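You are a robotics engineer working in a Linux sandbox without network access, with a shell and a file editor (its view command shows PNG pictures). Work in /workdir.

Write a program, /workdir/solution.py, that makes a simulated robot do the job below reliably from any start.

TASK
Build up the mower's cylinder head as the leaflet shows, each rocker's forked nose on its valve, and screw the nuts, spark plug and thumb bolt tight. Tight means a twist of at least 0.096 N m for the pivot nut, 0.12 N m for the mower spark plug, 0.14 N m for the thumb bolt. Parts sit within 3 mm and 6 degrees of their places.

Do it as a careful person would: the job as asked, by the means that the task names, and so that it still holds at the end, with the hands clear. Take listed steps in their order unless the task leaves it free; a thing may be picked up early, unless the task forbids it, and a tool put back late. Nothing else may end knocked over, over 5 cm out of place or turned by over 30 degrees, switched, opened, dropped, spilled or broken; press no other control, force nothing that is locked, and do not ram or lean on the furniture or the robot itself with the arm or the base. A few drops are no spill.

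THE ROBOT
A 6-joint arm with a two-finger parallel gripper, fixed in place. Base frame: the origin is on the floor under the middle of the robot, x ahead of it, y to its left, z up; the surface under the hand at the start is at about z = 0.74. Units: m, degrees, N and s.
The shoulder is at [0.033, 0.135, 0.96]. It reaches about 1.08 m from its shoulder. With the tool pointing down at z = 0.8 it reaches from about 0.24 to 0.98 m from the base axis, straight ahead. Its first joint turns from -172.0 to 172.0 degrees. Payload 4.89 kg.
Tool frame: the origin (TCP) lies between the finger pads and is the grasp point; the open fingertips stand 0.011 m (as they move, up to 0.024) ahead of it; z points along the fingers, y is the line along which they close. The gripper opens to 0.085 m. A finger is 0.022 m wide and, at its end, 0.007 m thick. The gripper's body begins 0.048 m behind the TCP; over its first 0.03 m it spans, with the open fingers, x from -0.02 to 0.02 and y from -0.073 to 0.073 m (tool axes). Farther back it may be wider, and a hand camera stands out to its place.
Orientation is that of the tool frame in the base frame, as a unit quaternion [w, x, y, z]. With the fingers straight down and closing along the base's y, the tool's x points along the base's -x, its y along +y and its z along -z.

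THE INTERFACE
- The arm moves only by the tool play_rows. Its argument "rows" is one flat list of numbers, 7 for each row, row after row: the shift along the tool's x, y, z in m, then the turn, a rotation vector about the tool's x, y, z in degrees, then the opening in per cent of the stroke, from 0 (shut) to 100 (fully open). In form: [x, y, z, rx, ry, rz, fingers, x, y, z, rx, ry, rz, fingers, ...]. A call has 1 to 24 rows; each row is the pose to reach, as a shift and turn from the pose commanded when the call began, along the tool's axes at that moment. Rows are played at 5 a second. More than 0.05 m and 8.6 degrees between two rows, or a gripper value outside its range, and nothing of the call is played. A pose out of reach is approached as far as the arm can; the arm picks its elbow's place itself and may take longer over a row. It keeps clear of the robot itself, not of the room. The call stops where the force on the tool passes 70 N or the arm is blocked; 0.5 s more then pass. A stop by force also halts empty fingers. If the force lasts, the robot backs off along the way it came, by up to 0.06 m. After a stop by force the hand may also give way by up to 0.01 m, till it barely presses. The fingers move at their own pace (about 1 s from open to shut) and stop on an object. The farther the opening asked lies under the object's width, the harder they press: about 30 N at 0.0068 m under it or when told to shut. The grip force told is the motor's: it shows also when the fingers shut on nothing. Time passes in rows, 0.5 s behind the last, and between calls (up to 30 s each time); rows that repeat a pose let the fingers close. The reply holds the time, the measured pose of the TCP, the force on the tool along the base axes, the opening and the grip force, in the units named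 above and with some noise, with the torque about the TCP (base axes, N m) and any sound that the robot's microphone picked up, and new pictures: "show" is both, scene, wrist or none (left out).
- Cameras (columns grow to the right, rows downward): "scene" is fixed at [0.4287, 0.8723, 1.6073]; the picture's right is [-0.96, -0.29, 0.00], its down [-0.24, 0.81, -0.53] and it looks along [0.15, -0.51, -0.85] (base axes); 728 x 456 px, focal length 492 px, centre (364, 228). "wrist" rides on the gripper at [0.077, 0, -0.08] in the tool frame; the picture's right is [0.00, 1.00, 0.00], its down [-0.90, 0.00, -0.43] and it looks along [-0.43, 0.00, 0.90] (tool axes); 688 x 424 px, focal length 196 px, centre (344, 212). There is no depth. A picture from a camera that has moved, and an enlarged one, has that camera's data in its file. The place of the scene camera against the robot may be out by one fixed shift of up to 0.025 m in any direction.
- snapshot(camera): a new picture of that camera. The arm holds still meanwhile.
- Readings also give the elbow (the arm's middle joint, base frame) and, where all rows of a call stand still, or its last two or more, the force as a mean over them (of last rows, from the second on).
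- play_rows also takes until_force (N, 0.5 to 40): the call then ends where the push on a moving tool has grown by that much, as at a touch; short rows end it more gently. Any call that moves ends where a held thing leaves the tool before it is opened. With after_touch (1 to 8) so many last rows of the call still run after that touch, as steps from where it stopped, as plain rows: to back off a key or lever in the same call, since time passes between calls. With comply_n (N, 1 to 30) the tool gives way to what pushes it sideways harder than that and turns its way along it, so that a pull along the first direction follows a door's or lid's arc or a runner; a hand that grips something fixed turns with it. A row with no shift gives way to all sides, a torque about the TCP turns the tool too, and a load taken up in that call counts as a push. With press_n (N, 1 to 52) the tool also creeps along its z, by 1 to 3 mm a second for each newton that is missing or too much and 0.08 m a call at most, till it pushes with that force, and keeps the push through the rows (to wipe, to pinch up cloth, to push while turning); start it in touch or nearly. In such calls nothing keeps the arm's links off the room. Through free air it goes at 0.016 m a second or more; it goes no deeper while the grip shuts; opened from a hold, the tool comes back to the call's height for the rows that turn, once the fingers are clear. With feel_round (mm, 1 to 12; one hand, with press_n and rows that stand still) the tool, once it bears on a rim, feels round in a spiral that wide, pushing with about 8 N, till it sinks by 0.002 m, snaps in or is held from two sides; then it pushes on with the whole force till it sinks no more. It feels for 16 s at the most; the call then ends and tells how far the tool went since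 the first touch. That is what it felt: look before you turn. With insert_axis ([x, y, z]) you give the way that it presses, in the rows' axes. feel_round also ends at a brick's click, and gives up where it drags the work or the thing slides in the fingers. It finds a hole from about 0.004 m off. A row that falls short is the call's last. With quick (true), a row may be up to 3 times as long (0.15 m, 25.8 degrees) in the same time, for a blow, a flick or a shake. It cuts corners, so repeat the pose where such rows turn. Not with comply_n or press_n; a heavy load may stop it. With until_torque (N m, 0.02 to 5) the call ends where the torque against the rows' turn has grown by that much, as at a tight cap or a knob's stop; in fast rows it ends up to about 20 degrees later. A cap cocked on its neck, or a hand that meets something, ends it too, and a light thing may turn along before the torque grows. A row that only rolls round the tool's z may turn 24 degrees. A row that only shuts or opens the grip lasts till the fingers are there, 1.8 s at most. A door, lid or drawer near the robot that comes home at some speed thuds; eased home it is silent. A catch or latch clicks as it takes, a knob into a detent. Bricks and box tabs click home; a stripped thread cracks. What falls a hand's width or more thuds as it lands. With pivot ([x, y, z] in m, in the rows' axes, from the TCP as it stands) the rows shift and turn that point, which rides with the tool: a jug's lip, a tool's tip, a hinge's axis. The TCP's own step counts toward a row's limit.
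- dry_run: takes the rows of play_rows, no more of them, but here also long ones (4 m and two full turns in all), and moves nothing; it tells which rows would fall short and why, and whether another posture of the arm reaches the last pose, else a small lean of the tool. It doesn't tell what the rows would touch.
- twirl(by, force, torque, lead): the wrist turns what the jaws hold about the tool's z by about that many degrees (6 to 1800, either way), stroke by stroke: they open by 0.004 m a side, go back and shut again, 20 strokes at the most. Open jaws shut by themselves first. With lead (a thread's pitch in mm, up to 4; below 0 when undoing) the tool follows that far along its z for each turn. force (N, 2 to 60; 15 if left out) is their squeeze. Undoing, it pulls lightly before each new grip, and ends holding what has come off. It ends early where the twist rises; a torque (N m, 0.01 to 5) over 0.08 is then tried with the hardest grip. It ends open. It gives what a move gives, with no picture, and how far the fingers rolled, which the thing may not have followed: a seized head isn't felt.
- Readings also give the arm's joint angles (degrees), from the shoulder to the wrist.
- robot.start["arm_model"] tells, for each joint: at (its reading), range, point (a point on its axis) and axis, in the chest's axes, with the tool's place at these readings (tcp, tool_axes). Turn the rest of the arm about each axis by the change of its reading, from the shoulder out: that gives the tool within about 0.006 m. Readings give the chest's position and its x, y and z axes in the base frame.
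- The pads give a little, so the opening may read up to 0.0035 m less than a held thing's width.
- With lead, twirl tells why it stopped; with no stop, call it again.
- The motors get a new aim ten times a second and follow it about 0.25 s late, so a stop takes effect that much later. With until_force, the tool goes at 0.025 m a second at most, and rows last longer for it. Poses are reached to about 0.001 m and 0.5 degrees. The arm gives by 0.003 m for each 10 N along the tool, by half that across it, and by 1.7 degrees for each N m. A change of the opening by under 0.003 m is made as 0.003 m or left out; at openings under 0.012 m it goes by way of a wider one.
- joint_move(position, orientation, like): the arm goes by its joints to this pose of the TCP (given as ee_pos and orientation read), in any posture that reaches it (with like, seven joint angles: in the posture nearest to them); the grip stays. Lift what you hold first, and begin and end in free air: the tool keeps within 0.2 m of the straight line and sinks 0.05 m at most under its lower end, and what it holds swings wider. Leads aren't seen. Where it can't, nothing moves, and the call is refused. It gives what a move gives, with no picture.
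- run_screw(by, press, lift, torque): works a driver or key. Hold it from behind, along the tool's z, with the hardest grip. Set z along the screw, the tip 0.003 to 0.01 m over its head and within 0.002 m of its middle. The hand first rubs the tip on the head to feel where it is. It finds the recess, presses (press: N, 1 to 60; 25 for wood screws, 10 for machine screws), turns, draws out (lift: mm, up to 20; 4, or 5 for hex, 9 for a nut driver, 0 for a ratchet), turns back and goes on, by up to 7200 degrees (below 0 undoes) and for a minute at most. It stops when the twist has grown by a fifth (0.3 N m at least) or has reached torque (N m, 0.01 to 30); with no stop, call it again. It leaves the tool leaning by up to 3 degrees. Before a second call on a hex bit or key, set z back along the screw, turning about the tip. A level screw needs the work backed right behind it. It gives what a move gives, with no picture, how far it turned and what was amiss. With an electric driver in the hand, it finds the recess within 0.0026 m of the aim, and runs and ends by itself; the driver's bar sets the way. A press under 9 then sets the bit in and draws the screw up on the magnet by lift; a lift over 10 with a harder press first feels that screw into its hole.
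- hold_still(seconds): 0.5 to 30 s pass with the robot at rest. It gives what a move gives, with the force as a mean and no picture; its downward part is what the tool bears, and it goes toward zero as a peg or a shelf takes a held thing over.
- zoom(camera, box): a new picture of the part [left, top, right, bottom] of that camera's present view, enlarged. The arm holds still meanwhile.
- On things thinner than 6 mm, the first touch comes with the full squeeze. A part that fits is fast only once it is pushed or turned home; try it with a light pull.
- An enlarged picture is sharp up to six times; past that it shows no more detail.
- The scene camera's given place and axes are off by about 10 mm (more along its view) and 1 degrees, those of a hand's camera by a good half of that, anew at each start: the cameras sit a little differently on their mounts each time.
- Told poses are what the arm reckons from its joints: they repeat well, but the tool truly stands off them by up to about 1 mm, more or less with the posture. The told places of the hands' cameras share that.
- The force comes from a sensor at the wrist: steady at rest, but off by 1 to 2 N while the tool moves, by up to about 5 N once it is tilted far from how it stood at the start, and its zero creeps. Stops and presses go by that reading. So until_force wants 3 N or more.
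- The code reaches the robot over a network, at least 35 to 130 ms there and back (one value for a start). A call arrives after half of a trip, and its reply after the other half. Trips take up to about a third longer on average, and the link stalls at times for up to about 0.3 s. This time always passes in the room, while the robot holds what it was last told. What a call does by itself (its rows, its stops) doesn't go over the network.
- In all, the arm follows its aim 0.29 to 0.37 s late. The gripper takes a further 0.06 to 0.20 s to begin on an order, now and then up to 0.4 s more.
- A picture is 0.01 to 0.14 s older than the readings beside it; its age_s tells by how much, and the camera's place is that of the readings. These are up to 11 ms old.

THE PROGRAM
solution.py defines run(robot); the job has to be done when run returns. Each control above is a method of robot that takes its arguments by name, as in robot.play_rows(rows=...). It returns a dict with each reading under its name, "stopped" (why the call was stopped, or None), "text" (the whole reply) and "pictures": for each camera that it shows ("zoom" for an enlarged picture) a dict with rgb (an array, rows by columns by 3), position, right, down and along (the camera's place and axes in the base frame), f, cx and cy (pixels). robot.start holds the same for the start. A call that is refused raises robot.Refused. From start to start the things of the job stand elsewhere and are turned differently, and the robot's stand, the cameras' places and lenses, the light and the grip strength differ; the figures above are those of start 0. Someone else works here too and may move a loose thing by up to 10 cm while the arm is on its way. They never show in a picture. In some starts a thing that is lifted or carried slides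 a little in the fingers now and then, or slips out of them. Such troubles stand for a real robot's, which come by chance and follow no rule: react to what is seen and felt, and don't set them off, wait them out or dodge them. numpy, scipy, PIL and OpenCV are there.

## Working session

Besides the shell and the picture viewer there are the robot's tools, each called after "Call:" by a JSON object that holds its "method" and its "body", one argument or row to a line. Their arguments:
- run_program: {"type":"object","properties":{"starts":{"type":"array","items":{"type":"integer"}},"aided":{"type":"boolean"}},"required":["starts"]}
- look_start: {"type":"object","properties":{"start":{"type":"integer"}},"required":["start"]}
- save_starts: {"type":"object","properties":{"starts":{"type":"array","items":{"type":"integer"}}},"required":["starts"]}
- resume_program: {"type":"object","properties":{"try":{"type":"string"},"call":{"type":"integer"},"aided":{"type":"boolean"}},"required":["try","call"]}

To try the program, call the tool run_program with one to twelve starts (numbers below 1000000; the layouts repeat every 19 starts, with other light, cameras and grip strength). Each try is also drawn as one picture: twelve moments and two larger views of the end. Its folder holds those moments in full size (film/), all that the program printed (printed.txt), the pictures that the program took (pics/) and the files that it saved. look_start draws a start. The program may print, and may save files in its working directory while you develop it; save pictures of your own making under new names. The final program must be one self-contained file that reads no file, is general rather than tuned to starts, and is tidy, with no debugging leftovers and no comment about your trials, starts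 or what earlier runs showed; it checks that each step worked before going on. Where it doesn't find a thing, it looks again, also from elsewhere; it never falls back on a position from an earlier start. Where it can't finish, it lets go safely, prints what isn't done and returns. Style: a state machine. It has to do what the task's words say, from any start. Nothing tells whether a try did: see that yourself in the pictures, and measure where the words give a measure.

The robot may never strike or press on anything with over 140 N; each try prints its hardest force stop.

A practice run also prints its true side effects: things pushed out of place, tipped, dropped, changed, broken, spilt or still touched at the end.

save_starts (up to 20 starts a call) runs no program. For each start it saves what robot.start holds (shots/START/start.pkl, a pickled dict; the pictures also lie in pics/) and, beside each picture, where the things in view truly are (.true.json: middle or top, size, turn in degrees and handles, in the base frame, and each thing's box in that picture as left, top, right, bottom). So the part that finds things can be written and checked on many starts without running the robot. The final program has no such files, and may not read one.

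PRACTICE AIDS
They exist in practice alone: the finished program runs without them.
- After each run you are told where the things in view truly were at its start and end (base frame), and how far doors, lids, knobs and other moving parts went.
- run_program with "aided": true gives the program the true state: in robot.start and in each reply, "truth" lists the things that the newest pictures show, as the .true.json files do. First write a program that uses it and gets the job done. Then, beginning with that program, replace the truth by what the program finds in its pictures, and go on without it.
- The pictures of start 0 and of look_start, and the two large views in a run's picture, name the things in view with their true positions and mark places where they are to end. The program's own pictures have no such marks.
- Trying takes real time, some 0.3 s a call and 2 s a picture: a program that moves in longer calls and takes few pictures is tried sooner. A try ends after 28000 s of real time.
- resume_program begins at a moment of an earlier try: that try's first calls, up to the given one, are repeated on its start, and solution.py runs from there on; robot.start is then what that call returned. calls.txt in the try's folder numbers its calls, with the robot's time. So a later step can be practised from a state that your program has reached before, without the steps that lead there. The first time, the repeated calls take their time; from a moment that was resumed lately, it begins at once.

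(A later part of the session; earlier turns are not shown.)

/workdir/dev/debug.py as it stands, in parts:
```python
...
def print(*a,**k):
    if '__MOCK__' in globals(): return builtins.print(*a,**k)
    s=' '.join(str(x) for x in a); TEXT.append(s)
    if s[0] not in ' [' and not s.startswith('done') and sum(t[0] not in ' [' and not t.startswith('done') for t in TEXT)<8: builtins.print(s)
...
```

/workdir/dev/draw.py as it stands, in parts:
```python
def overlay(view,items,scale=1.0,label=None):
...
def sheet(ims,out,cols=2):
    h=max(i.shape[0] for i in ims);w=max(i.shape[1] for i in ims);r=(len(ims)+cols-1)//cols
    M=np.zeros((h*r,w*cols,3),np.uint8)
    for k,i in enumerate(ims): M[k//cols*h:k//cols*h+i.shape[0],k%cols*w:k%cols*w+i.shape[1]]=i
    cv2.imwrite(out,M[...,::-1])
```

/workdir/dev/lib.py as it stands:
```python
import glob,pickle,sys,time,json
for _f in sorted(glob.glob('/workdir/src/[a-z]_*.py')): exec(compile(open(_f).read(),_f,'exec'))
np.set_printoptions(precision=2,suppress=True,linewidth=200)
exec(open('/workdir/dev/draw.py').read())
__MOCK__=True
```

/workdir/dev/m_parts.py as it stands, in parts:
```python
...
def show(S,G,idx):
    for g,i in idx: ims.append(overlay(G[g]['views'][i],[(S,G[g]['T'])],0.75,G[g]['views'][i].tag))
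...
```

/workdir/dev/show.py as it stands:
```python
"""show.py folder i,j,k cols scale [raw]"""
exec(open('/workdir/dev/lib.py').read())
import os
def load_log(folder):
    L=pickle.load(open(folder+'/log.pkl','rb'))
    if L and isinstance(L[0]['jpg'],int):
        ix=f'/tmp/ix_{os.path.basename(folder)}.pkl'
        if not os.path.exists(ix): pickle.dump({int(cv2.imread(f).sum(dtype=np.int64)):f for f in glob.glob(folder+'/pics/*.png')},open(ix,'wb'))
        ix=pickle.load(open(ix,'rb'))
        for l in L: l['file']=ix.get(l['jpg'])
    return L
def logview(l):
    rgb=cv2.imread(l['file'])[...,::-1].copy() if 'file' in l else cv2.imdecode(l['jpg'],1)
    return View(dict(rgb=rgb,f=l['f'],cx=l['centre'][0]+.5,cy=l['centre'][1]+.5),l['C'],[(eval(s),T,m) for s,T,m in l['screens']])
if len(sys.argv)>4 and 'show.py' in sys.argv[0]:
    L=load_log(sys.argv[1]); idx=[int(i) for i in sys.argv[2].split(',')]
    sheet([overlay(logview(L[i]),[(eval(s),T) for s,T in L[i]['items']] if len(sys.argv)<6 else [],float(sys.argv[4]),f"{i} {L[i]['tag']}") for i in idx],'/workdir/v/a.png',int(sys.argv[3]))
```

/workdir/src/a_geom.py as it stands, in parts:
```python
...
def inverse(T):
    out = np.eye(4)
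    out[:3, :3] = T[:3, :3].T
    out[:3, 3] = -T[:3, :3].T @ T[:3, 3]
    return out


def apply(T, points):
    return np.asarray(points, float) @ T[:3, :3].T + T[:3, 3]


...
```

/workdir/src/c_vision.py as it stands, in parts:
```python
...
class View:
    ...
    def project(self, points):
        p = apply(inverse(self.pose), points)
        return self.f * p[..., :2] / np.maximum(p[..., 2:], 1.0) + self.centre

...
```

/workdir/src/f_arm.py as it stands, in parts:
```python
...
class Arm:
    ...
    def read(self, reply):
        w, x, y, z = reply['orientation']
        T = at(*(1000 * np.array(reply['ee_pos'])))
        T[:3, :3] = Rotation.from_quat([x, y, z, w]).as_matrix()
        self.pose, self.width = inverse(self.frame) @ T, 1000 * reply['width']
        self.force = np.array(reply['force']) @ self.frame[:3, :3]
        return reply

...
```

Call:
{"method": "run_program", "body": {
  "starts": [21,38,39,41],
  "aided": true
}}

```text
start 21: the program ran to its end; ended at 3224 s after 1736 calls; force stops 0; side effects: none; picture: runs/012_start21/film.png
truly, at the start (base frame, m): cover gasket middle [0.627, 0.4, 0.762], turned -90.0 degrees; push rod middle [0.504, -0.015, 0.799], turned -90.0 degrees; rocker arm middle [0.501, 0.497, 0.758], turned 162.0 degrees; push rod middle [0.504, -0.061, 0.799], turned -90.0 degrees; rocker arm middle [0.465, 0.149, 0.758], turned -52.0 degrees; valve cover middle [0.658, -0.165, 0.784], turned -161.0 degrees; pivot nut middle [0.501, 0.382, 0.758], turned -71.0 degrees; pivot nut middle [0.604, -0.01, 0.758], turned 114.0 degrees; mower spark plug middle [0.502, -0.115, 0.806], turned -90.0 degrees; thumb bolt middle [0.494, -0.255, 0.749], turned -98.0 degrees; mower cylinder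 head middle [0.627, 0.142, 0.815], turned -90.0 degrees; engine board middle [0.592, 0.15, 0.761], turned -90.0 degrees
truly, at the end (base frame, m): cover gasket middle [0.627, 0.169, 0.837], turned -90.0 degrees; valve cover middle [0.627, 0.17, 0.87], turned 90.0 degrees; mower spark plug middle [0.627, 0.082, 0.855], turned -90.0 degrees; thumb bolt middle [0.627, 0.17, 0.882], turned -113.0 degrees; mower cylinder head middle [0.627, 0.142, 0.815], turned -90.0 degrees; engine board middle [0.592, 0.15, 0.761], turned -90.0 degrees; engine leaflet middle [0.869, 0.048, 0.873], turned -88.0 degrees
insert: the head is not where it was
locate: the thumb bolt is not where it was

start 38: the program ran to its end; ended at 420 s after 236 calls; force stops 0; side effects: none; picture: runs/012_start38/film.png
truly, at the start (base frame, m): cover gasket middle [0.677, 0.6, 0.762], turned -90.0 degrees; push rod middle [0.554, 0.185, 0.799], turned -90.0 degrees; rocker arm middle [0.613, 0.696, 0.758], turned -14.0 degrees; push rod middle [0.554, 0.139, 0.799], turned -90.0 degrees; rocker arm middle [0.512, 0.339, 0.758], turned 90.0 degrees; valve cover middle [0.638, 0.07, 0.784], turned -174.0 degrees; pivot nut middle [0.537, 0.474, 0.758], turned -68.0 degrees; pivot nut middle [0.79, 0.387, 0.748], turned -6.0 degrees; mower spark plug middle [0.552, 0.085, 0.806], turned -90.0 degrees; thumb bolt middle [0.509, 0.191, 0.755], turned 129.0 degrees
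truly, at the end (base frame, m): cover gasket middle [0.677, 0.369, 0.837], turned -90.0 degrees; push rod middle [0.653, 0.396, 0.817], turned -90.0 degrees; rocker arm middle [0.613, 0.696, 0.758], turned -14.0 degrees; push rod middle [0.653, 0.344, 0.817], turned -90.0 degrees; rocker arm middle [0.522, 0.316, 0.757], turned -87.0 degrees; valve cover middle [0.638, 0.07, 0.784], turned -175.0 degrees; pivot nut middle [0.79, 0.387, 0.748], turned -6.0 degrees; mower spark plug middle [0.552, 0.085, 0.806], turned -90.0 degrees; thumb bolt middle [0.509, 0.191, 0.755], turned 129.0 degrees; mower cylinder head middle [0.677, 0.343, 0.815], turned -90.0 degrees; engine board middle [0.642, 0.35, 0.761], turned -90.0 degrees
insert: the arm was stopped on its way
set_down: no free way for the arm
set_down: no free way for the arm
set_down: no free way for the arm
set_down: no free way for the arm
set_down: no free way for the arm
set_down: no free way for the arm

start 39: the program ran to its end; ended at 1372 s after 763 calls; force stops 0; side effects: none; picture: runs/012_start39/film.png
truly, at the start (base frame, m): cover gasket middle [0.677, 0.45, 0.762], turned -90.0 degrees; push rod middle [0.554, 0.035, 0.799], turned -90.0 degrees; rocker arm middle [0.554, 0.531, 0.758], turned -41.0 degrees; push rod middle [0.554, -0.011, 0.799], turned -90.0 degrees; rocker arm middle [0.484, 0.359, 0.745], turned 179.0 degrees; valve cover middle [0.705, -0.097, 0.784], turned 57.0 degrees; pivot nut middle [0.49, 0.202, 0.748], turned -24.0 degrees; pivot nut middle [0.787, 0.325, 0.748], turned 90.0 degrees; mower spark plug middle [0.552, -0.065, 0.806], turned -90.0 degrees; thumb bolt middle [0.631, 0.037, 0.761], turned 15.0 degrees
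truly, at the end (base frame, m): cover gasket middle [0.677, 0.22, 0.837], turned 90.0 degrees; push rod middle [0.653, 0.246, 0.817], turned -90.0 degrees; rocker arm middle [0.678, 0.194, 0.864], turned -90.0 degrees; push rod middle [0.653, 0.194, 0.817], turned -51.0 degrees; rocker arm middle [0.678, 0.246, 0.864], turned -90.0 degrees; valve cover middle [0.705, -0.097, 0.784], turned 57.0 degrees; pivot nut middle [0.49, 0.202, 0.748], turned -24.0 degrees; pivot nut middle [0.674, 0.246, 0.874], turned 163.0 degrees; mower spark plug middle [0.552, -0.065, 0.806], turned -90.0 degrees; thumb bolt middle [0.63, 0.036, 0.761], turned 14.0 degrees; mower cylinder head middle [0.677, 0.193, 0.815], turned -90.0 degrees; engine board middle [0.642, 0.2, 0.761], turned -90.0 degrees
insert: the push rod is not to be made out in the fingers
locate: the push rod is not where it was
pick: no free way for the arm
pick: no free way for the arm
pick: no free way for the arm
pick: no free way for the arm
pick: no free way for the arm

start 41: the program ran to its end; ended at 1426 s after 558 calls; force stops 0; side effects: none; picture: runs/012_start41/film.png
truly, at the start (base frame, m): cover gasket middle [0.514, 0.514, 0.762], turned -45.0 degrees; push rod middle [0.721, 0.133, 0.799], turned -45.0 degrees; rocker arm middle [0.403, 0.586, 0.752], turned 179.0 degrees; push rod middle [0.753, 0.101, 0.799], turned -45.0 degrees; rocker arm middle [0.65, 0.502, 0.758], turned 34.0 degrees; valve cover middle [0.971, 0.159, 0.784], turned 121.0 degrees; pivot nut middle [0.337, 0.455, 0.758], turned -74.0 degrees; pivot nut middle [0.761, 0.201, 0.758], turned 78.0 degrees; mower spark plug middle [0.79, 0.061, 0.806], turned -45.0 degrees; thumb bolt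 middle [0.875, -0.015, 0.754], turned -11.0 degrees; mower cylinder head middle [0.696, 0.332, 0.815], turned -45.0 degrees; engine board middle [0.666, 0.312, 0.761], turned -45.0 degrees
truly, at the end (base frame, m): cover gasket middle [0.677, 0.351, 0.837], turned -45.0 degrees; valve cover middle [0.677, 0.351, 0.87], turned -45.0 degrees; mower spark plug middle [0.739, 0.289, 0.855], turned -101.0 degrees; thumb bolt middle [0.677, 0.351, 0.882], turned -74.0 degrees; mower cylinder head middle [0.696, 0.332, 0.815], turned -45.0 degrees; engine leaflet middle [0.817, 0.541, 0.873], turned -47.0 degrees; engine board middle [0.666, 0.312, 0.761], turned -45.0 degrees
locate: the spark plug is not where it was
locate: the spark plug is not where it was
```

```bash
cd /workdir; cat v/mock_all.txt | cut -c1-330; cut -c1-160 runs/012_start41/notes.txt | grep -v "  \. head\|last look\|surveyed\|\. twirl {" | sed -n 1,200p | awk '/\[choose\] spark/{p=1} p' | head -80
```

```text
1 LEFT ['plug', 'rocker', 'rocker', 'cover', 'nut', 'nut', 'bolt'] 64s calls 127 pics 46 ['set_down: no free way for the arm', 'set_down: no free way for the arm', 'set_down: no free way for the arm', 'set_down: no free way for the arm', 'set_down: no free way for the arm', 'set_down: no free way for the arm', 'set_down: no free
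3 LEFT ['plug', 'rocker', 'cover', 'nut', 'nut', 'bolt'] 266s calls 260 pics 155 ['locate: the rocker is not where it was', 'locate: the rocker is not where it was', 'locate: the rocker is not where it was', 'locate: the rocker is not where it was', 'locate: the rocker is not where it was', 'pick: no free way for the arm', 'loca
7 ok [] 88s calls 301 pics 123 [] []
8 ok [] 86s calls 337 pics 131 [] []
11 LEFT ['bolt'] 173s calls 393 pics 183 ['locate: the rocker is not where it was', 'locate: the rocker is not where it was', 'pick: the fingers met something 10 mm too early', 'survey: no free way for the arm', 'pick: the fingers met something 9 mm too early', 'survey: no free way for the arm', 'survey: no free way for the arm'
14 ok [] 74s calls 308 pics 124 [] []
[choose] spark plug
  . picture: still moving 0.89
  . located spark plug 0.7 [231.04 -89.15  54.08] 0.02 #78
  .     truth - mine [ 0.2 -0.7 -0.1] tilt 0 0 yaw 0
  . plan True opening 35 up in tool [ 0.  0. -1.] penalty 0.0 askew [0. 0. 0.]
  . gripped 23.9 21 short 0.38
  . hold 0.66 [-0.06 -0.56  0.14] [-0.39 -0.08 -0.11] 0.67 [-0.03 -0.02  0.38] [-0.99 -0.14  0.67] #81
  .     truth - mine [ 0.6 -0.7 -0. ] tilt 0 0 yaw 0
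  . hold 0.71 [0.05 0.22 0.06] [-0.04 -0.02  0.02] 0.71 [0.06 0.24 0.14] [-0.05 -0.02  0.04] #82
  .     truth - mine [ 0.2 -0.3  0.7] tilt 0 1 yaw 0
  . lowered 7.96 ride 10.5 [-0.21 -0.21] [-0.49  0.35 -0.7 ]
  . hold 0.73 [0.03 0.36 0.  ] [-0.05 -0.01  0.12] 0.74 [0.02 0.76 0.07] [-0.41 -0.04  0.59] #84
  .     truth - mine [-0.3 -0.   0.5] tilt 0 0 yaw 0
  .   now at [-0.37  0.02  7.98] 0.23
  . picture: still moving 0.87
  . twirled False hand 4.65 seen 0.57 [0.04 0.97 3.07] #85
  . twirled True hand 3.39 seen 0.56 [-0.15 -0.92  2.24] #86
  .     truth - mine [-0.3 -3.6  6.4] tilt 0 1 yaw -59
  . check spark plug 0.4 [ 0.26  2.95 -5.07  0.66 -0.28  3.4 ] None #87
  . picture: still moving 0.84
  . located spark plug 0.35 [34.09 38.52 95.38] 3.58 #89
locate: the spark plug is not where it was
[recover] spark plug
[survey] spark plug
  . survey #91
[choose] spark plug
  . picture: still moving 0.83
  .     truth - mine [ 1.5 -1.6  4.1] tilt 0 1 yaw -59
  . check spark plug 0.47 [-0.84  0.4  -2.68 -0.8  -1.11  3.49] None #99
  . located spark plug 0.39 [34.62 35.51 98.43] 0.61 #101
locate: the spark plug is not where it was
[recover] spark plug
[survey] spark plug
  . survey #103
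[choose] spark plug
  .     truth - mine [-0.1 -0.5  1. ] tilt 0 0 yaw -60
  . check spark plug 0.61 [ 0.13 -0.05  0.33  0.31 -0.01  4.29] 0.33 #111
done: spark plug
[choose] cover
  . picture: still moving 1.0
  . located cover 0.82 [290.44 107.89  31.76] 0.07 #113
  .     truth - mine [-0.5 -0.4  0.3] tilt 0 0 yaw 0
  . plan True opening 56.2 up in tool [ 0.26 -0.   -0.97] penalty 0.0 askew [0. 0. 0.]
  . gripped 44.1 42.2 short -0.34
  . hold 0.78 [ 0.24  0.1  -0.02] [-0.3  -0.17  0.05] 0.79 [ 0.39 -0.02  0.03] [-0.37 -0.19  0.09] #116
  .     truth - mine [-0.7  0.   0.6] tilt 0 0 yaw 0
  . hold 0.78 [-0.15  0.2  -0.15] [-0.04  0.03  0.04] 0.77 [-0.19  0.21 -0.17] [-0.04  0.05  0.04] #117
  .     truth - mine [ 0.  -0.3 -0.3] tilt 0 0 yaw 0
  ! t 1134.0 stopped in row 8: the force on the tool changed by as much as was asked; the commanded pose now lies on the row's line, as far along as the tool go
  . lowered 0.55 ride 0.0 [-0.33 -0.39] [ 0.14  0.28 -2.3 ]
  . picture: still moving 0.8
  . hold 0.76 [ 0.14 -0.07  0.02] [-0.06 -0.04  0.06] 0.76 [ 0.22 -0.13  0.04] [-0.11 -0.06  0.11] #119
  .     truth - mine [ 0.  -0.5  0.5] tilt 0 0 yaw 0
  .   now at [-0.52  0.38  0.99] 0.11
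  . picture: still moving 0.95
  .     truth - mine [ 0.  -0.5 -0.1] tilt 0 0 yaw 0
  . check cover 0.77 [-0.43  0.23  0.69 -0.32 -0.04 -0.08] 0.69 #120
done: cover
[choose] thumb bolt
  . located thumb bolt 0.62 [345.43 -82.99   2.41] 91.15 #122
  .     truth - mine [-0.4 -0.4 -0.4] tilt 91 91 yaw 84
  . plan True opening 41.8 up in tool [ 0.81 -0.   -0.59] penalty 0.0 askew [0. 0. 0.]
  . picture: still moving 1.15
  . gripped 27.5 27.8 short -1.38
  . picture: still moving 1.06
  . hold 0.68 [ 0.03 -0.02  0.02] [-0.71 -0.16 -0.31] 0.69 [ 0.05 -0.03  0.04] [-0.81 -0.16 -0.19] #125
  .     truth - mine [-0.  -0.8 -0.3] tilt 91 91 yaw 76
```

```bash
cd /workdir && cat > dev/n.sh <<'E'
#!/bin/sh
# n.sh run from-pattern [count] [extra exclusion]
awk -v pat="$2" '$0~pat{p=1} p' /workdir/runs/$1/notes.txt | grep -v "still moving\|surveyed\|force on the tool changed${4:+\\|$4}" | sed "s/'stopped': //; s/the twist at the wrist rose to the //; s/  */ /g; s/-0\. /0 /g; s/\[ /[/g" | cut -c1-170 | head -${3:-40}
E
chmod +x dev/n.sh; grep "twirl {" runs/012_start41/notes.txt | cut -c1-170; dev/n.sh 012_start41 "gripped 27" 30 | tail -22; grep -m1 "changed by as much" runs/012_start41/notes.txt
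```

```text
  . twirl {'stopped': None, 'time': 449.5, 'fingers rolled': 1060.0, 'strokes': 7} 
  . twirl {'stopped': None, 'time': 516.0, 'fingers rolled': 900.0, 'strokes': 6} 
  . twirl {'stopped': 'the twist at the wrist rose to the torque asked for', 'time': 553.8, 'fingers rolled': 278.0, 'strokes': 4} 
  . twirl {'stopped': None, 'time': 671.9, 'fingers rolled': 1070.0, 'strokes': 7} 
  . twirl {'stopped': None, 'time': 738.2, 'fingers rolled': 900.0, 'strokes': 6} 
  . twirl {'stopped': 'the twist at the wrist rose to the torque asked for', 'time': 777.8, 'fingers rolled': 252.0, 'strokes': 4} 
  . twirl {'stopped': None, 'time': 895.0, 'fingers rolled': 1050.0, 'strokes': 7} 
  . twirl {'stopped': 'the twist at the wrist rose to the torque asked for', 'time': 957.3, 'fingers rolled': 546.0, 'strokes': 6} 
  . twirl {'stopped': None, 'time': 1291.8, 'fingers rolled': 1050.0, 'strokes': 7} 
  . twirl {'stopped': None, 'time': 1361.2, 'fingers rolled': 900.0, 'strokes': 6} 
  . twirl {'stopped': 'the twist at the wrist rose to the torque asked for', 'time': 1413.0, 'fingers rolled': 406.0, 'strokes': 5} 
 . hold 0.68 [0.03 -0.02 0.02] [-0.71 -0.16 -0.31] 0.69 [0.05 -0.03 0.04] [-0.81 -0.16 -0.19] #125
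 . truth - mine [0 -0.8 -0.3] tilt 91 91 yaw 76
 . hold 0.65 [-0.09 0.02 -0.14] [0.05 0.04 0.04] 0.66 [-0.3 0.05 -0.55] [0.1 0.1 -0.04] #126
 . truth - mine [-0.5 -0.3 -0.1] tilt 0 0 yaw -67
 . head 0.77 [-0.68 0.05 0.09 0.01 0. 0.13] #127
 . lowered 7.13 ride 7.0 [0.45 -0.12] [1.63 -0.92 -4.1 ]
 . hold 0.65 [0.08 -0.23 0.03] [0.31 0.11 0.42] 0.68 [0.04 -0.38 0.31] [-0.42 0.1 1.34] #128
 . truth - mine [-0.3 -0.6 -0.2] tilt 0 0 yaw -68
 . now at [0.24 0.73 8.09] 0.03
 . truth - mine [0.3 -1.1 0. ] tilt 0 1 yaw 157
 . check thumb bolt 0.79 [0.02 0.78 6.75 0.62 0.06 14.97] 6.75 #129
 . twirl {None, 'time': 1291.8, 'fingers rolled': 1050.0, 'strokes': 7} 
 . twirled False hand 6.74 seen 0.48 [-1.33 3.21 8.1 ] #131
 . twirl {None, 'time': 1361.2, 'fingers rolled': 900.0, 'strokes': 6} 
 . twirled False hand 5.4 seen 0.45 [0.08 3.14 5.5 ] #132
 . twirl {'torque asked for', 'time': 1413.0, 'fingers rolled': 406.0, 'strokes': 5} 
 . twirled True hand 3.82 seen 0.32 [-1.07 -4.91 5.7 ] #133
 . truth - mine [0.2 -0.7 0.2] tilt 0 0 yaw -67
 . check thumb bolt 0.75 [0.08 -0.2 0.59 0.06 -0.3 38.49] 0.59 #134
done: thumb bolt
[choose] 
[finish] 
  ! t 111.7 stopped in row 9: the force on the tool changed by as much as was asked; the commanded pose now lies on the row's line, as far along as the tool got {'stopped in row 9': "the force on the tool changed by as much as was asked; the commanded pose now lies on the row's line, as far along as the tool got"}
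```

```bash
cd /workdir && python3 dev/show.py runs/012_start41 78,81,85,86,87,88 3 0.65 && cp v/a.png v/b.png && python3 dev/show.py runs/012_start41 78,86,87 3 0.65 raw && python3 -c "
import cv2,numpy as np;cv2.imwrite('/workdir/v/a.png',np.vstack([cv2.imread('/workdir/v/b.png'),cv2.imread('/workdir/v/a.png')]))"
```

```text
(no output)
```

View /workdir/v/a.png

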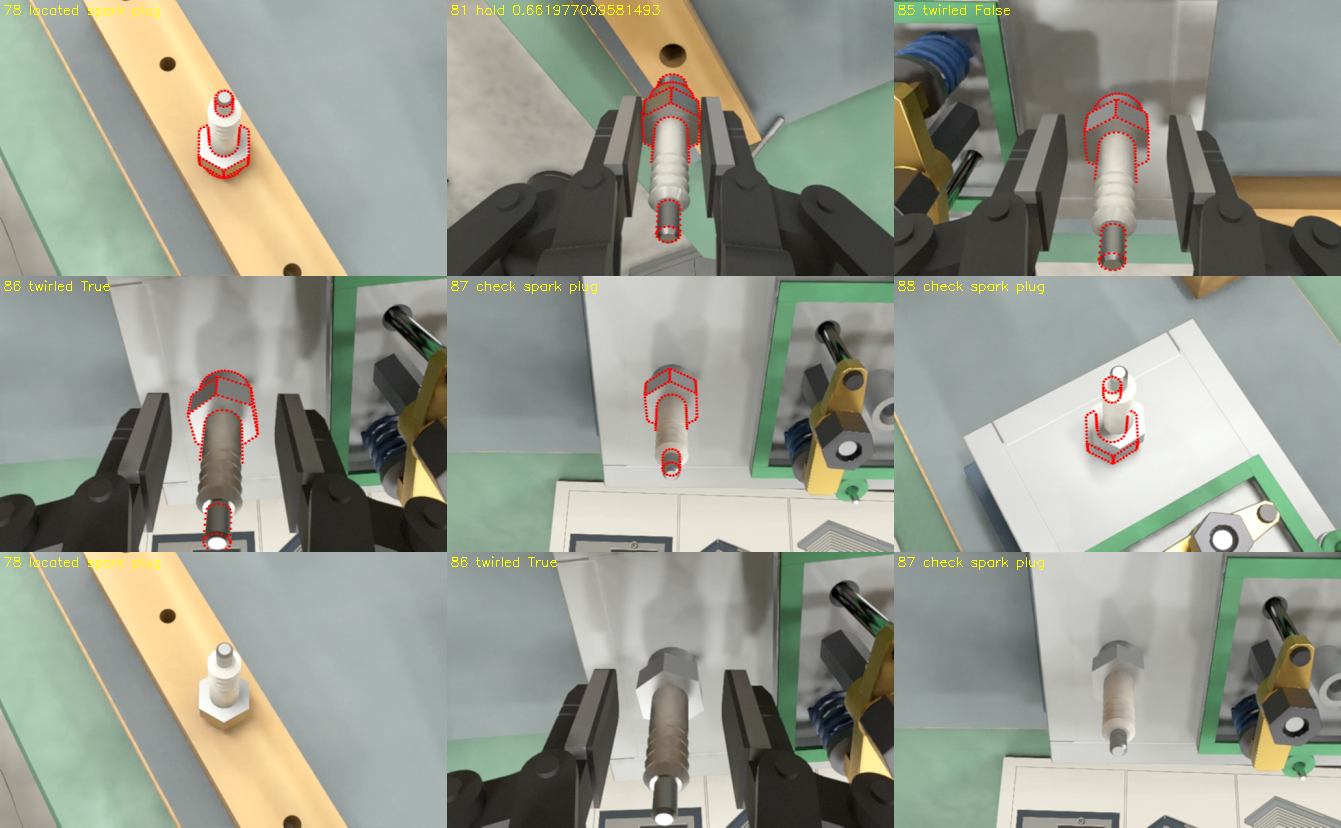

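```bash
cd /workdir && dev/n.sh 012_start38 "choose. rocker" 26 "head\|last look"; echo ------; dev/n.sh 012_start39 "choose. push rod" 64 "head\|last look\|gripped"
```

```text
[choose] rocker
 . located rocker 0.7 [27.72 -136.45 5.74] 0.72 #36
 . truth - mine [-0.7 0.5 0.3] tilt 0 0 yaw 0
 . plan True opening 31.9 up in tool [0 0. -1.] penalty 0.0 askew [0. 0. 0.]
 . gripped 18.0 17.9 short 0.13
 . hold 0.61 [0.01 -0.38 -0.08] [0.37 -0.14 0.04] 0.66 [-0.63 0.56 0.03] [1.54 -0.02 -1.45] #39
 . truth - mine [0. 1.2 0.4] tilt 0 1 yaw 0
 ! t 272.1 stopped in row 6: the held thing left the tool; the commanded pose is now the measured one {'heard': 'thud', 'stopped in row 6': 'the held thing left the tool;
insert: the arm was stopped on its way
[recover] rocker
[survey] rocker
 . survey #40
[choose] rocker
 . located rocker 0.7 [49.23 -126.56 4.45] 176.51 #48
 . truth - mine [-0.2 1.6 0.5] tilt 176 177 yaw 0
 . plan False opening 72.3 up in tool [-0.5 0.06 -0.87] penalty 5.4 askew [0. 0. 0.]
 . gripped 58.4 58.3 short 0.46
 . hold 0.61 [-0.41 -0.67 0.42] [0.36 0.01 -0.02] 0.68 [0.07 -0.74 0.74] [1.22 -0.05 -1.16] #51
 . truth - mine [-1.9 0.7 0. ] tilt 176 176 yaw 0
set_down: no free way for the arm
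[recover] rocker
set_down: no free way for the arm
[recover] rocker
set_down: no free way for the arm
[recover] rocker
set_down: no free way for the arm
------
[choose] push rod
 . located push rod 0.51 [151.78 -87.17 46.94] 2.76 #18
 . truth - mine [-0.8 -0.8 0.1] tilt 3 3 yaw 0
 . plan True opening 20 up in tool [0.05 0.01 -1. ] penalty 0.0 askew [0. 0. 0.]
 . hold 0.5 [-0.01 0.28 0 ] [-0.01 0.01 -0.02] 0.49 [0.06 5.9 0 ] [2.49 0. 1.85] #21
 . truth - mine [0.1 -0.5 -0.1] tilt 3 3 yaw 0
 . hold 0.42 [0 0 -0.] [0.08 0.01 0.05] 0.41 [0. 17.07 0 ] [8.59 0 0.95] #22
 . truth - mine [0.2 -0.6 0 ] tilt 1 0 yaw 0
 . lowered -1.22 ride 0.0 [0.41 0.31] [0. 0. 3.7]
 . hold 0.4 [0.01 0.07 0 ] [-0.01 0. -0.01] 0.31 [-0.02 -39.85 -0.01] [-17.19 0 8.42] #24
 . truth - mine [0.1 -0.8 0.3] tilt 1 0 yaw 0
 . now at [0.27 0.37 -1.65] 0.05
 . truth - mine [0.3 -0.5 -1.1] tilt 0 0 yaw 0
 . check push rod 0.68 [-0.08 -0.28 -0.36 -0.25 0.01 0.15] -0.36 #25
done: push rod
[choose] push rod
 . located push rod 0.28 [196.35 -86.42 46.94] 3.2 #27
 . truth - mine [0.7 -1.6 0.1] tilt 3 3 yaw 0
 . plan True opening 20 up in tool [0.06 0 -1. ] penalty 0.0 askew [0. 0. 0.]
 . hold 0.19 [0 0.13 0 ] [-0.01 0. -0.02] 0.45 [0.02 5.34 0 ] [3.49 0.01 1.78] #30
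 . truth - mine [-0.1 2.1 1.2] tilt 3 9 yaw 0
 . hold 0.36 [0.01 -0.09 0 ] [-0.03 0. -0.02] 0.4 [-0.03 -15.87 0 ] [-11.28 0. -13.08] #31
 . truth - mine [-0.7 1. 1.4] tilt 6 0 yaw 0
 . lowered 53.42 ride 0.0 [0.1 -0.37] [-0.3 0 1.7]
 . hold 0.37 [0. 0.08 0 ] [-0.02 0. -0.02] 0.28 [0.05 13.52 -0.01] [28.01 0. -52.03] #33
 . truth - mine [0.1 0.8 2.3] tilt 6 0 yaw 0
 . now at [-0.27 -0.6 53.32] 0.27
 . hold 0.27 [0. -0.02 0 ] [0 0. 0.] 0.28 [0.07 15.32 -0.02] [29.09 0. -53.49] #34
 . truth - mine [0.2 1.4 1.5] tilt 6 0 yaw 0
 . lowered 53.82 ride 0.0 [1.16 0.01] [0.4 0. 1.3]
 . hold 0.34 [0. 0.11 0 ] [-0.03 0. -0.03] 0.28 [0.04 18.23 -0.01] [29.65 0 -53.18] #36
 . truth - mine [0.2 0.9 2.1] tilt 5 0 yaw 0
 . now at [1.33 0.46 53.64] 0.29
 . hold 0.33 [0. -0.15 0 ] [-0.11 0. -0.06] 0.31 [0. 4.14 0 ] [2.93 0. -0.31] #37
 . truth - mine [0.3 0.8 2. ] tilt 5 0 yaw 0
 . lowered 53.87 ride 0.0 [-0.05 -0.28] [0.3 0.7 1.7]
 . hold 0.34 [0.01 0.11 0 ] [-0.03 0. -0.02] 0.27 [0.09 9.78 -0.02] [26.65 0. -52.29] #39
 . truth - mine [-0.3 0.7 2.1] tilt 5 0 yaw 0
 . now at [-0.39 1.56 53.69] 0.29
 . hold 0.3 [0.01 0.22 0 ] [0.08 0. 0.04] 0.31 [0.03 5.31 0 ] [3.26 0. 0.15] #40
 . truth - mine [-0.3 0.7 1.9] tilt 5 0 yaw 0
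 . lowered 53.35 ride 0.0 [0.03 0.47] [0.2 0.7 1.1]
 . hold 0.39 [0. 0.07 0 ] [-0.01 0. -0.01] 0.31 [0. 0.85 0 ] [0.87 0. -2.64] #42
 . truth - mine [-0.7 0.7 2.3] tilt 5 0 yaw 0
 . now at [0. -1.23 53.45] 0.15
 . hold 0.25 [0. 0.01 0 ] [0 0. 0.] 0.28 [0.07 18.18 -0.02] [30.29 0 -53.36] #43
insert: the push rod is not to be made out in the fingers
[recover] push rod
 . set down -1.98 up in tool [-0.09 0. -1. ] up in part [0. -0.02 1. ]
 . located push rod 0.02 [164.88 95.25 46.78] 1.11 #44
locate: the push rod is not where it was
[recover] push rod
[survey] push rod
 . survey #46
 . rod lead 0.73 [133.79 72.97 3.01] 0.53
[choose] push rod
 . located push rod 0.49 [135.51 74.37 3.98] 89.91 #54
 . truth - mine [-0.5 -0.4 -1. ] tilt 90 90 yaw -1
 . plan True opening 20 up in tool [-0.26 0 -0.97] penalty 1.4 askew [0. 0. 0.]
 . hold 0.55 [0. 0. 0.01] [0.19 0 0.15] 0.32 [0 -11.49 0 ] [-2.69 0. -5.88] #57
 . truth - mine [0.6 -0.7 -0.6] tilt 90 90 yaw -1
 . hold 0.57 [0. 0.16 0.01] [0.08 0. 0.09] 0.33 [0 -41.09 0. ] [-0.11 0. -24.6 ] #58
 . truth - mine [0.6 -0.6 -0.6] tilt 179 0 yaw 9
 . lowered -0.91 ride 0.0 [-0.21 -0.85] [-0.2 -0.1 2.5]
```

```bash
cd /workdir && cat > dev/crop.py <<'E'
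"""crop.py folder i,j,k cols zoom : crops round the logged item, raw above overlay"""
exec(open('/workdir/dev/show.py').read())
L=load_log(sys.argv[1]); z=float(sys.argv[4]); W,H=[int(x) for x in (sys.argv[5] if len(sys.argv)>5 else '130x330').split('x')]; top=[];bot=[]
for i in [int(i) for i in sys.argv[2].split(',')]:
    v=logview(L[i]); items=[(eval(s),T) for s,T in L[i]['items']]; P=v.project(apply(items[0][1],items[0][0].corners)); c=(P.min(0)+P.max(0))/2*z
    for out,it in((top,[]),(bot,items)):
        im=np.pad(np.asarray(overlay(v,it,z,'')),((600,600),(600,600),(0,0))); x,y=(c+600).astype(int); im=im[y-H//2:y+H//2,x-W//2:x+W//2].copy(); cv2.putText(im,str(i),(2,12),0,.45,(255,255,0),1); out.append(im)
sheet(top+bot,'/workdir/v/a.png',len(top))
E
python3 dev/crop.py runs/012_start39 21,22,27,28,30,31,33,34,37 0 1.4 130x340
```

```text
(no output)
```

View /workdir/v/a.png

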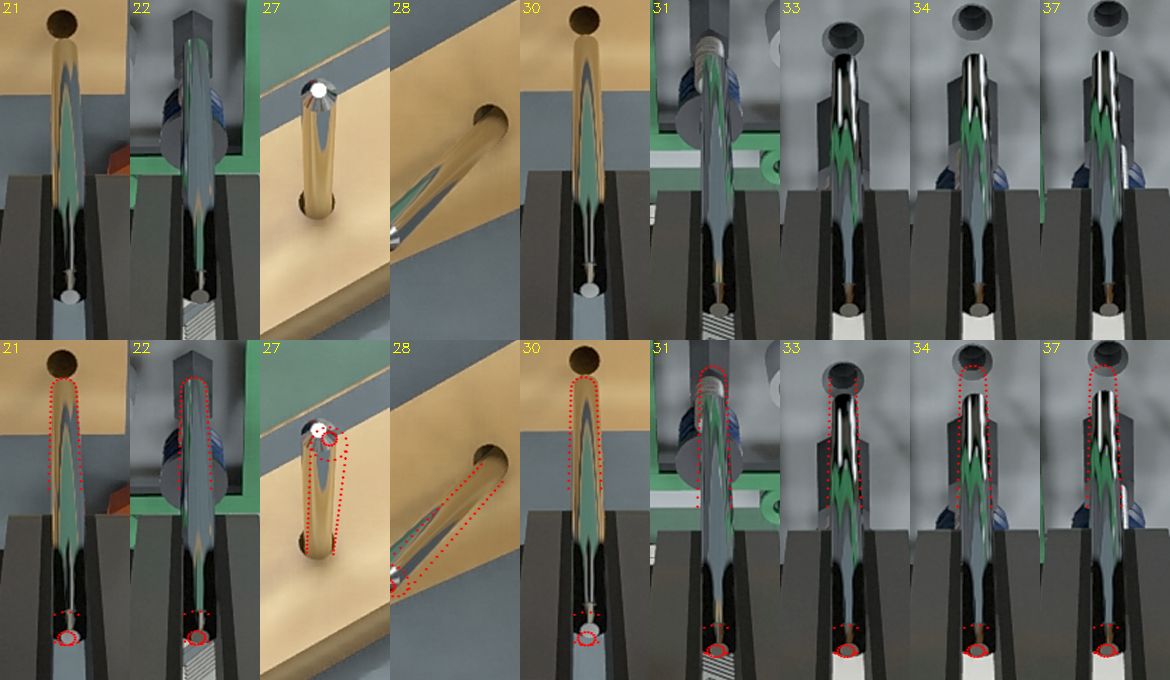

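```bash
cd /workdir && python3 - <<'E'
import re,glob,numpy as np
for f in sorted(glob.glob('runs/012*/notes.txt')):
    L=open(f).read().split('\n'); part=''
    for i,l in enumerate(L):
        if l.startswith('[choose]'): part=l[9:]
        if l.startswith('  . hold') and part!='push rod':
            n=[float(x) for x in re.findall(r'-?\d+\.?\d*(?:e-?\d+)?',l)]
            t=[float(x) for x in re.findall(r'-?\d+\.?\d*',L[i+1])][:3] if 'truth' in L[i+1] else [0]
            if n[7]>n[0]+.08 or np.abs(t).max()>1.6 or n[0]<.5: print(f[9:16],part,re.sub(' +',' ',l)[3:],'|',re.sub(' +',' ',L[i+1])[15:60])
E
dev/n.sh 012_start21 "choose. thumb" 50 "last look\|\. hold\|gripped" | cut -c1-150
```

```text
start21 rocker hold 0.65 [0.25 0.15 0.13] [ 0.03 -0.01 -0.08] 0.68 [0.81 0.38 0.27] [ 0.46 -0.03 -0.55] #483 |  [-0.9 0.6 -1.7] tilt 1 1 yaw 0
start38 rocker hold 0.61 [-0.41 -0.67 0.42] [ 0.36 0.01 -0.02] 0.68 [ 0.07 -0.74 0.74] [ 1.22 -0.05 -1.16] #51 |  [-1.9 0.7 0. ] tilt 176 176 yaw 0
start39 gasket hold 0.61 [0.94 0.44 0.09] [-0.13 -0.18 0.27] 0.82 [ 0.53 2.57 -0.07] [0.37 0.04 1.8 ] #13 |  [ 0.6 -0.2 -0.8] tilt 2 2 yaw 0
start39 rocker hold 0.65 [ 0.47 0.58 -0.33] [-0.25 0.43 0.33] 0.74 [-0.05 2.16 -0.47] [-0.65 0.48 1.04] #66 |  [-0.1 -0.5 -0.3] tilt 177 177 yaw -1
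start39 nut hold 0.59 [0.04 0.07 0.02] [-0.46 0.37 -0. ] 0.74 [0.54 0.29 0.56] [-0.87 0.48 0.48] #100 |  [-0.6 -0.7 -0. ] tilt 180 1 yaw 1
start41 rocker hold 0.4 [-0.12 -0.29 0.18] [ 0.08 -0.2 -0.01] 0.55 [ 1.38 -5.92 0.27] [-0.41 -0.1 -0.28] #48 |  [-0.3 0.3 0.4] tilt 21 21 yaw 0
start41 nut hold 0.62 [-0.21 -0.12 0.23] [-0.37 -0.02 -0.04] 0.74 [ 0.59 -0.38 0.45] [-1.01 -0.19 0.78] #57 |  [-0.3 0.1 1.4] tilt 0 1 yaw 121
start41 nut hold 0.6 [ 0.13 -0.11 0.23] [ 0.06 -0.05 0.28] 0.71 [ 0.75 -0.15 0.85] [-0.57 -0.15 1.17] #69 |  [-0.5 -0.1 0.7] tilt 0 1 yaw -60
[choose] thumb bolt
 . located thumb bolt 0.67 [406.29 -109.3 -2.26] 80.55 #539
 . truth - mine [-0.5 -0.1 -0.7] tilt 80 81 yaw -94
 . plan True opening 41.8 up in tool [-0.1 0. -1. ] penalty 1.0 askew [0. 0. 0.]
 . truth - mine [-1. 0.1 -0.5] tilt 80 80 yaw -91
 . truth - mine [-0.8 0.5 -0.5] tilt 0 0 yaw -113
 . head 0.21 [-0.52 0.51 0. 0 0 0.02] #544
insert: the head is not where it was
[recover] thumb bolt
 . set down 0.45 up in tool [0.95 0. -0.3 ] up in part [0.04 0.01 1. ]
 . located thumb bolt 0.08 [181.19 14.91 62.44] 69.99 #545
locate: the thumb bolt is not where it was
[recover] thumb bolt
[survey] thumb bolt
 . survey #547
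[choose] thumb bolt
 . located thumb bolt 0.71 [136.77 10.81 9.91] 80.41 #555
 . truth - mine [-1. 0.1 -0.9] tilt 80 80 yaw 68
 . plan True opening 37 up in tool [-0.31 0.38 -0.87] penalty 3.9 askew [0. 0. 0.]
 . truth - mine [-0.8 0.3 -1. ] tilt 80 80 yaw 68
 . truth - mine [-0.8 -0.2 -0.7] tilt 1 0 yaw 23
 . head 0.69 [0.02 0.27 0.02 0. 0 0.02] #560
 . lowered 6.58 ride 7.0 [-0.39 0.18] [3.27 3.13 0.6 ]
 . truth - mine [-0.6 0.1 -1. ] tilt 0 0 yaw 22
 . now at [-0.1 -0.65 6.84] 0.23
 . truth - mine [-0.8 -0.3 -1.4] tilt 0 0 yaw 112
 . check thumb bolt 0.8 [-0.17 -0.29 6.66 -0.16 -0.05 14.89] 6.66 #562
 . twirl {None, 'time': 3102.7, 'fingers rolled': 1050.0, 'strokes': 7} 
 . twirled False hand 4.1 seen 0.81 [-0.78 1.03 4.27] #564
 . twirl {None, 'time': 3169.1, 'fingers rolled': 900.0, 'strokes': 6} 
 . twirled False hand 2.49 seen 0.81 [-0.73 0.95 2.07] #565
 . twirl {'torque asked for', 'time': 3210.1, 'fingers rolled': 305.0, 'strokes': 4} 
 . twirled True hand 1.7 seen 0.86 [-1.19 -0.02 1.09] #566
 . truth - mine [-0.9 -0.1 -0.7] tilt 0 0 yaw -68
 . check thumb bolt 0.8 [0.1 -0.04 0.28 -0.14 -0.24 44.49] 0.28 #567
done: thumb bolt
[choose] 
[finish] 
```

```bash
cd /workdir && grep -c . runs/012_start21/notes.txt; grep -n "^\[\|^[a-z]" runs/012_start21/notes.txt | head -8 | tr '\n' ' '; dev/n.sh 012_start21 "choose. gasket" 40 "head\|last look\|gripped" | cut -c1-130
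```

```text
860
3:[survey] gasket 11:[choose] gasket 29:done: gasket 30:[choose] push rod 649:done: push rod 650:[choose] push rod 667:done: push rod 668:[choose] rocker [choose] gasket
 . located gasket 0.8 [-240.38 58.03 11.89] 0.53 #9
 . truth - mine [-1. -0.3 -1.9] tilt 0 0 yaw 0
 . plan True opening 21 up in tool [-0.26 0 -0.97] penalty 0.7 askew [0. 0. 0.]
 . hold 0.83 [0.09 -0.03 -0.06] [0.09 -0.35 0.33] 0.83 [0.02 -0.03 -0.07] [0.03 -0.3 0.44] #12
 . truth - mine [-0.6 -0.6 -1. ] tilt 0 0 yaw 0
 . hold 0.83 [-0.02 0.01 0.01] [-0.03 -0.07 0.04] 0.83 [-0.03 0 0.01] [-0.04 -0.06 0.05] #13
 . truth - mine [0. -0.4 -0.5] tilt 0 0 yaw 0
 . lowered 0.39 ride 0.0 [0.3 -0.02] [-0.41 -0.18 -0.4 ]
 . hold 0.84 [0.06 -0.07 -0.05] [-0.05 0.03 0.04] 0.84 [0.06 -0.09 -0.05] [-0.08 0.04 0.07] #15
 . truth - mine [-0.9 -0.2 -1.3] tilt 0 0 yaw 0
 . now at [0.26 0.13 0.41] 0.15
 . truth - mine [-1.5 -0.1 -2.1] tilt 0 0 yaw 0
 . check gasket 0.78 [0.5 0.1 0.45 -0.29 -0.28 0.11] 0.45 #16
done: gasket
[choose] push rod
 . located push rod 0.51 [168.77 -86.65 51.34] 3.25 #18
 . truth - mine [-2.1 -0.2 -4.3] tilt 3 3 yaw -3
 . plan True opening 20 up in tool [0.06 0 -1. ] penalty 0.0 askew [0. 0. 0.]
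 . located push rod 0.5 [168.48 -86.46 51.34] 3.28 #21
 . truth - mine [-1.8 -0.4 -4.3] tilt 3 3 yaw -3
 . plan True opening 20 up in tool [0.06 0 -1. ] penalty 0.0 askew [0. 0. 0.]
 . located push rod 0.5 [168.47 -86.49 51.34] 3.32 #24
 . truth - mine [-1.8 -0.4 -4.3] tilt 3 3 yaw -3
 . plan True opening 20 up in tool [0.06 0. -1. ] penalty 0.0 askew [0. 0. 0.]
 . located push rod 0.52 [168.49 -86.55 51.34] 3.36 #27
 . truth - mine [-1.8 -0.3 -4.3] tilt 3 3 yaw -3
 . plan True opening 20 up in tool [0.06 0. -1. ] penalty 0.0 askew [0. 0. 0.]
 . located push rod 0.53 [168.42 -86.41 51.34] 3.5 #30
 . truth - mine [-1.7 -0.4 -4.3] tilt 3 4 yaw -3
 . plan True opening 20 up in tool [0.06 0. -1. ] penalty 0.0 askew [0. 0. 0.]
 . located push rod 0.53 [168.42 -86.62 51.34] 3.46 #33
 . truth - mine [-1.7 -0.2 -4.3] tilt 3 3 yaw -3
 . plan True opening 20 up in tool [0.06 0. -1. ] penalty 0.0 askew [0. 0. 0.]
 . located push rod 0.55 [168.34 -86.54 51.34] 3.31 #36
 . truth - mine [-1.7 -0.3 -4.3] tilt 3 3 yaw -3
 . plan True opening 20 up in tool [0.06 0 -1. ] penalty 0.0 askew [0. 0. 0.]
 . located push rod 0.51 [168.33 -86.54 51.34] 3.4 #39
 . truth - mine [-1.6 -0.3 -4.3] tilt 3 3 yaw -3
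 . plan True opening 20 up in tool [0.06 0. -1. ] penalty 0.0 askew [0. 0. 0.]
```

```bash
cd /workdir && cat > /tmp/p.py <<'E'
exec(open('/workdir/dev/show.py').read())
ims=[]
for run,idx in(('012_start39',(54,55,56,57,27)),('012_start21',(18,19,20))):
    L=load_log('runs/'+run)
    for i in idx:
        v=logview(L[i]); T=L[i]['items'][0][1]
        for z in ((2,86) if i in(54,56,57) else (86,) if i!=55 else ()):
            c=v.project(apply(T,(0,0,z))); k=5; im=np.pad(np.asarray(overlay(v,[],k,'')),((300,300),(300,300),(0,0))); x,y=((c+.5)*k+300).astype(int); im=im[y-110:y+110,x-110:x+110].copy()
            cv2.putText(im,f'{i} {v.f/apply(inverse(v.pose)@T,(0,0,z))[2]*k:.1f}px/mm',(2,12),0,.45,(255,255,0),1); ims.append(im)
sheet(ims,'/workdir/v/a.png',5)
E
python3 /tmp/p.py
```

```text
(no output)
```

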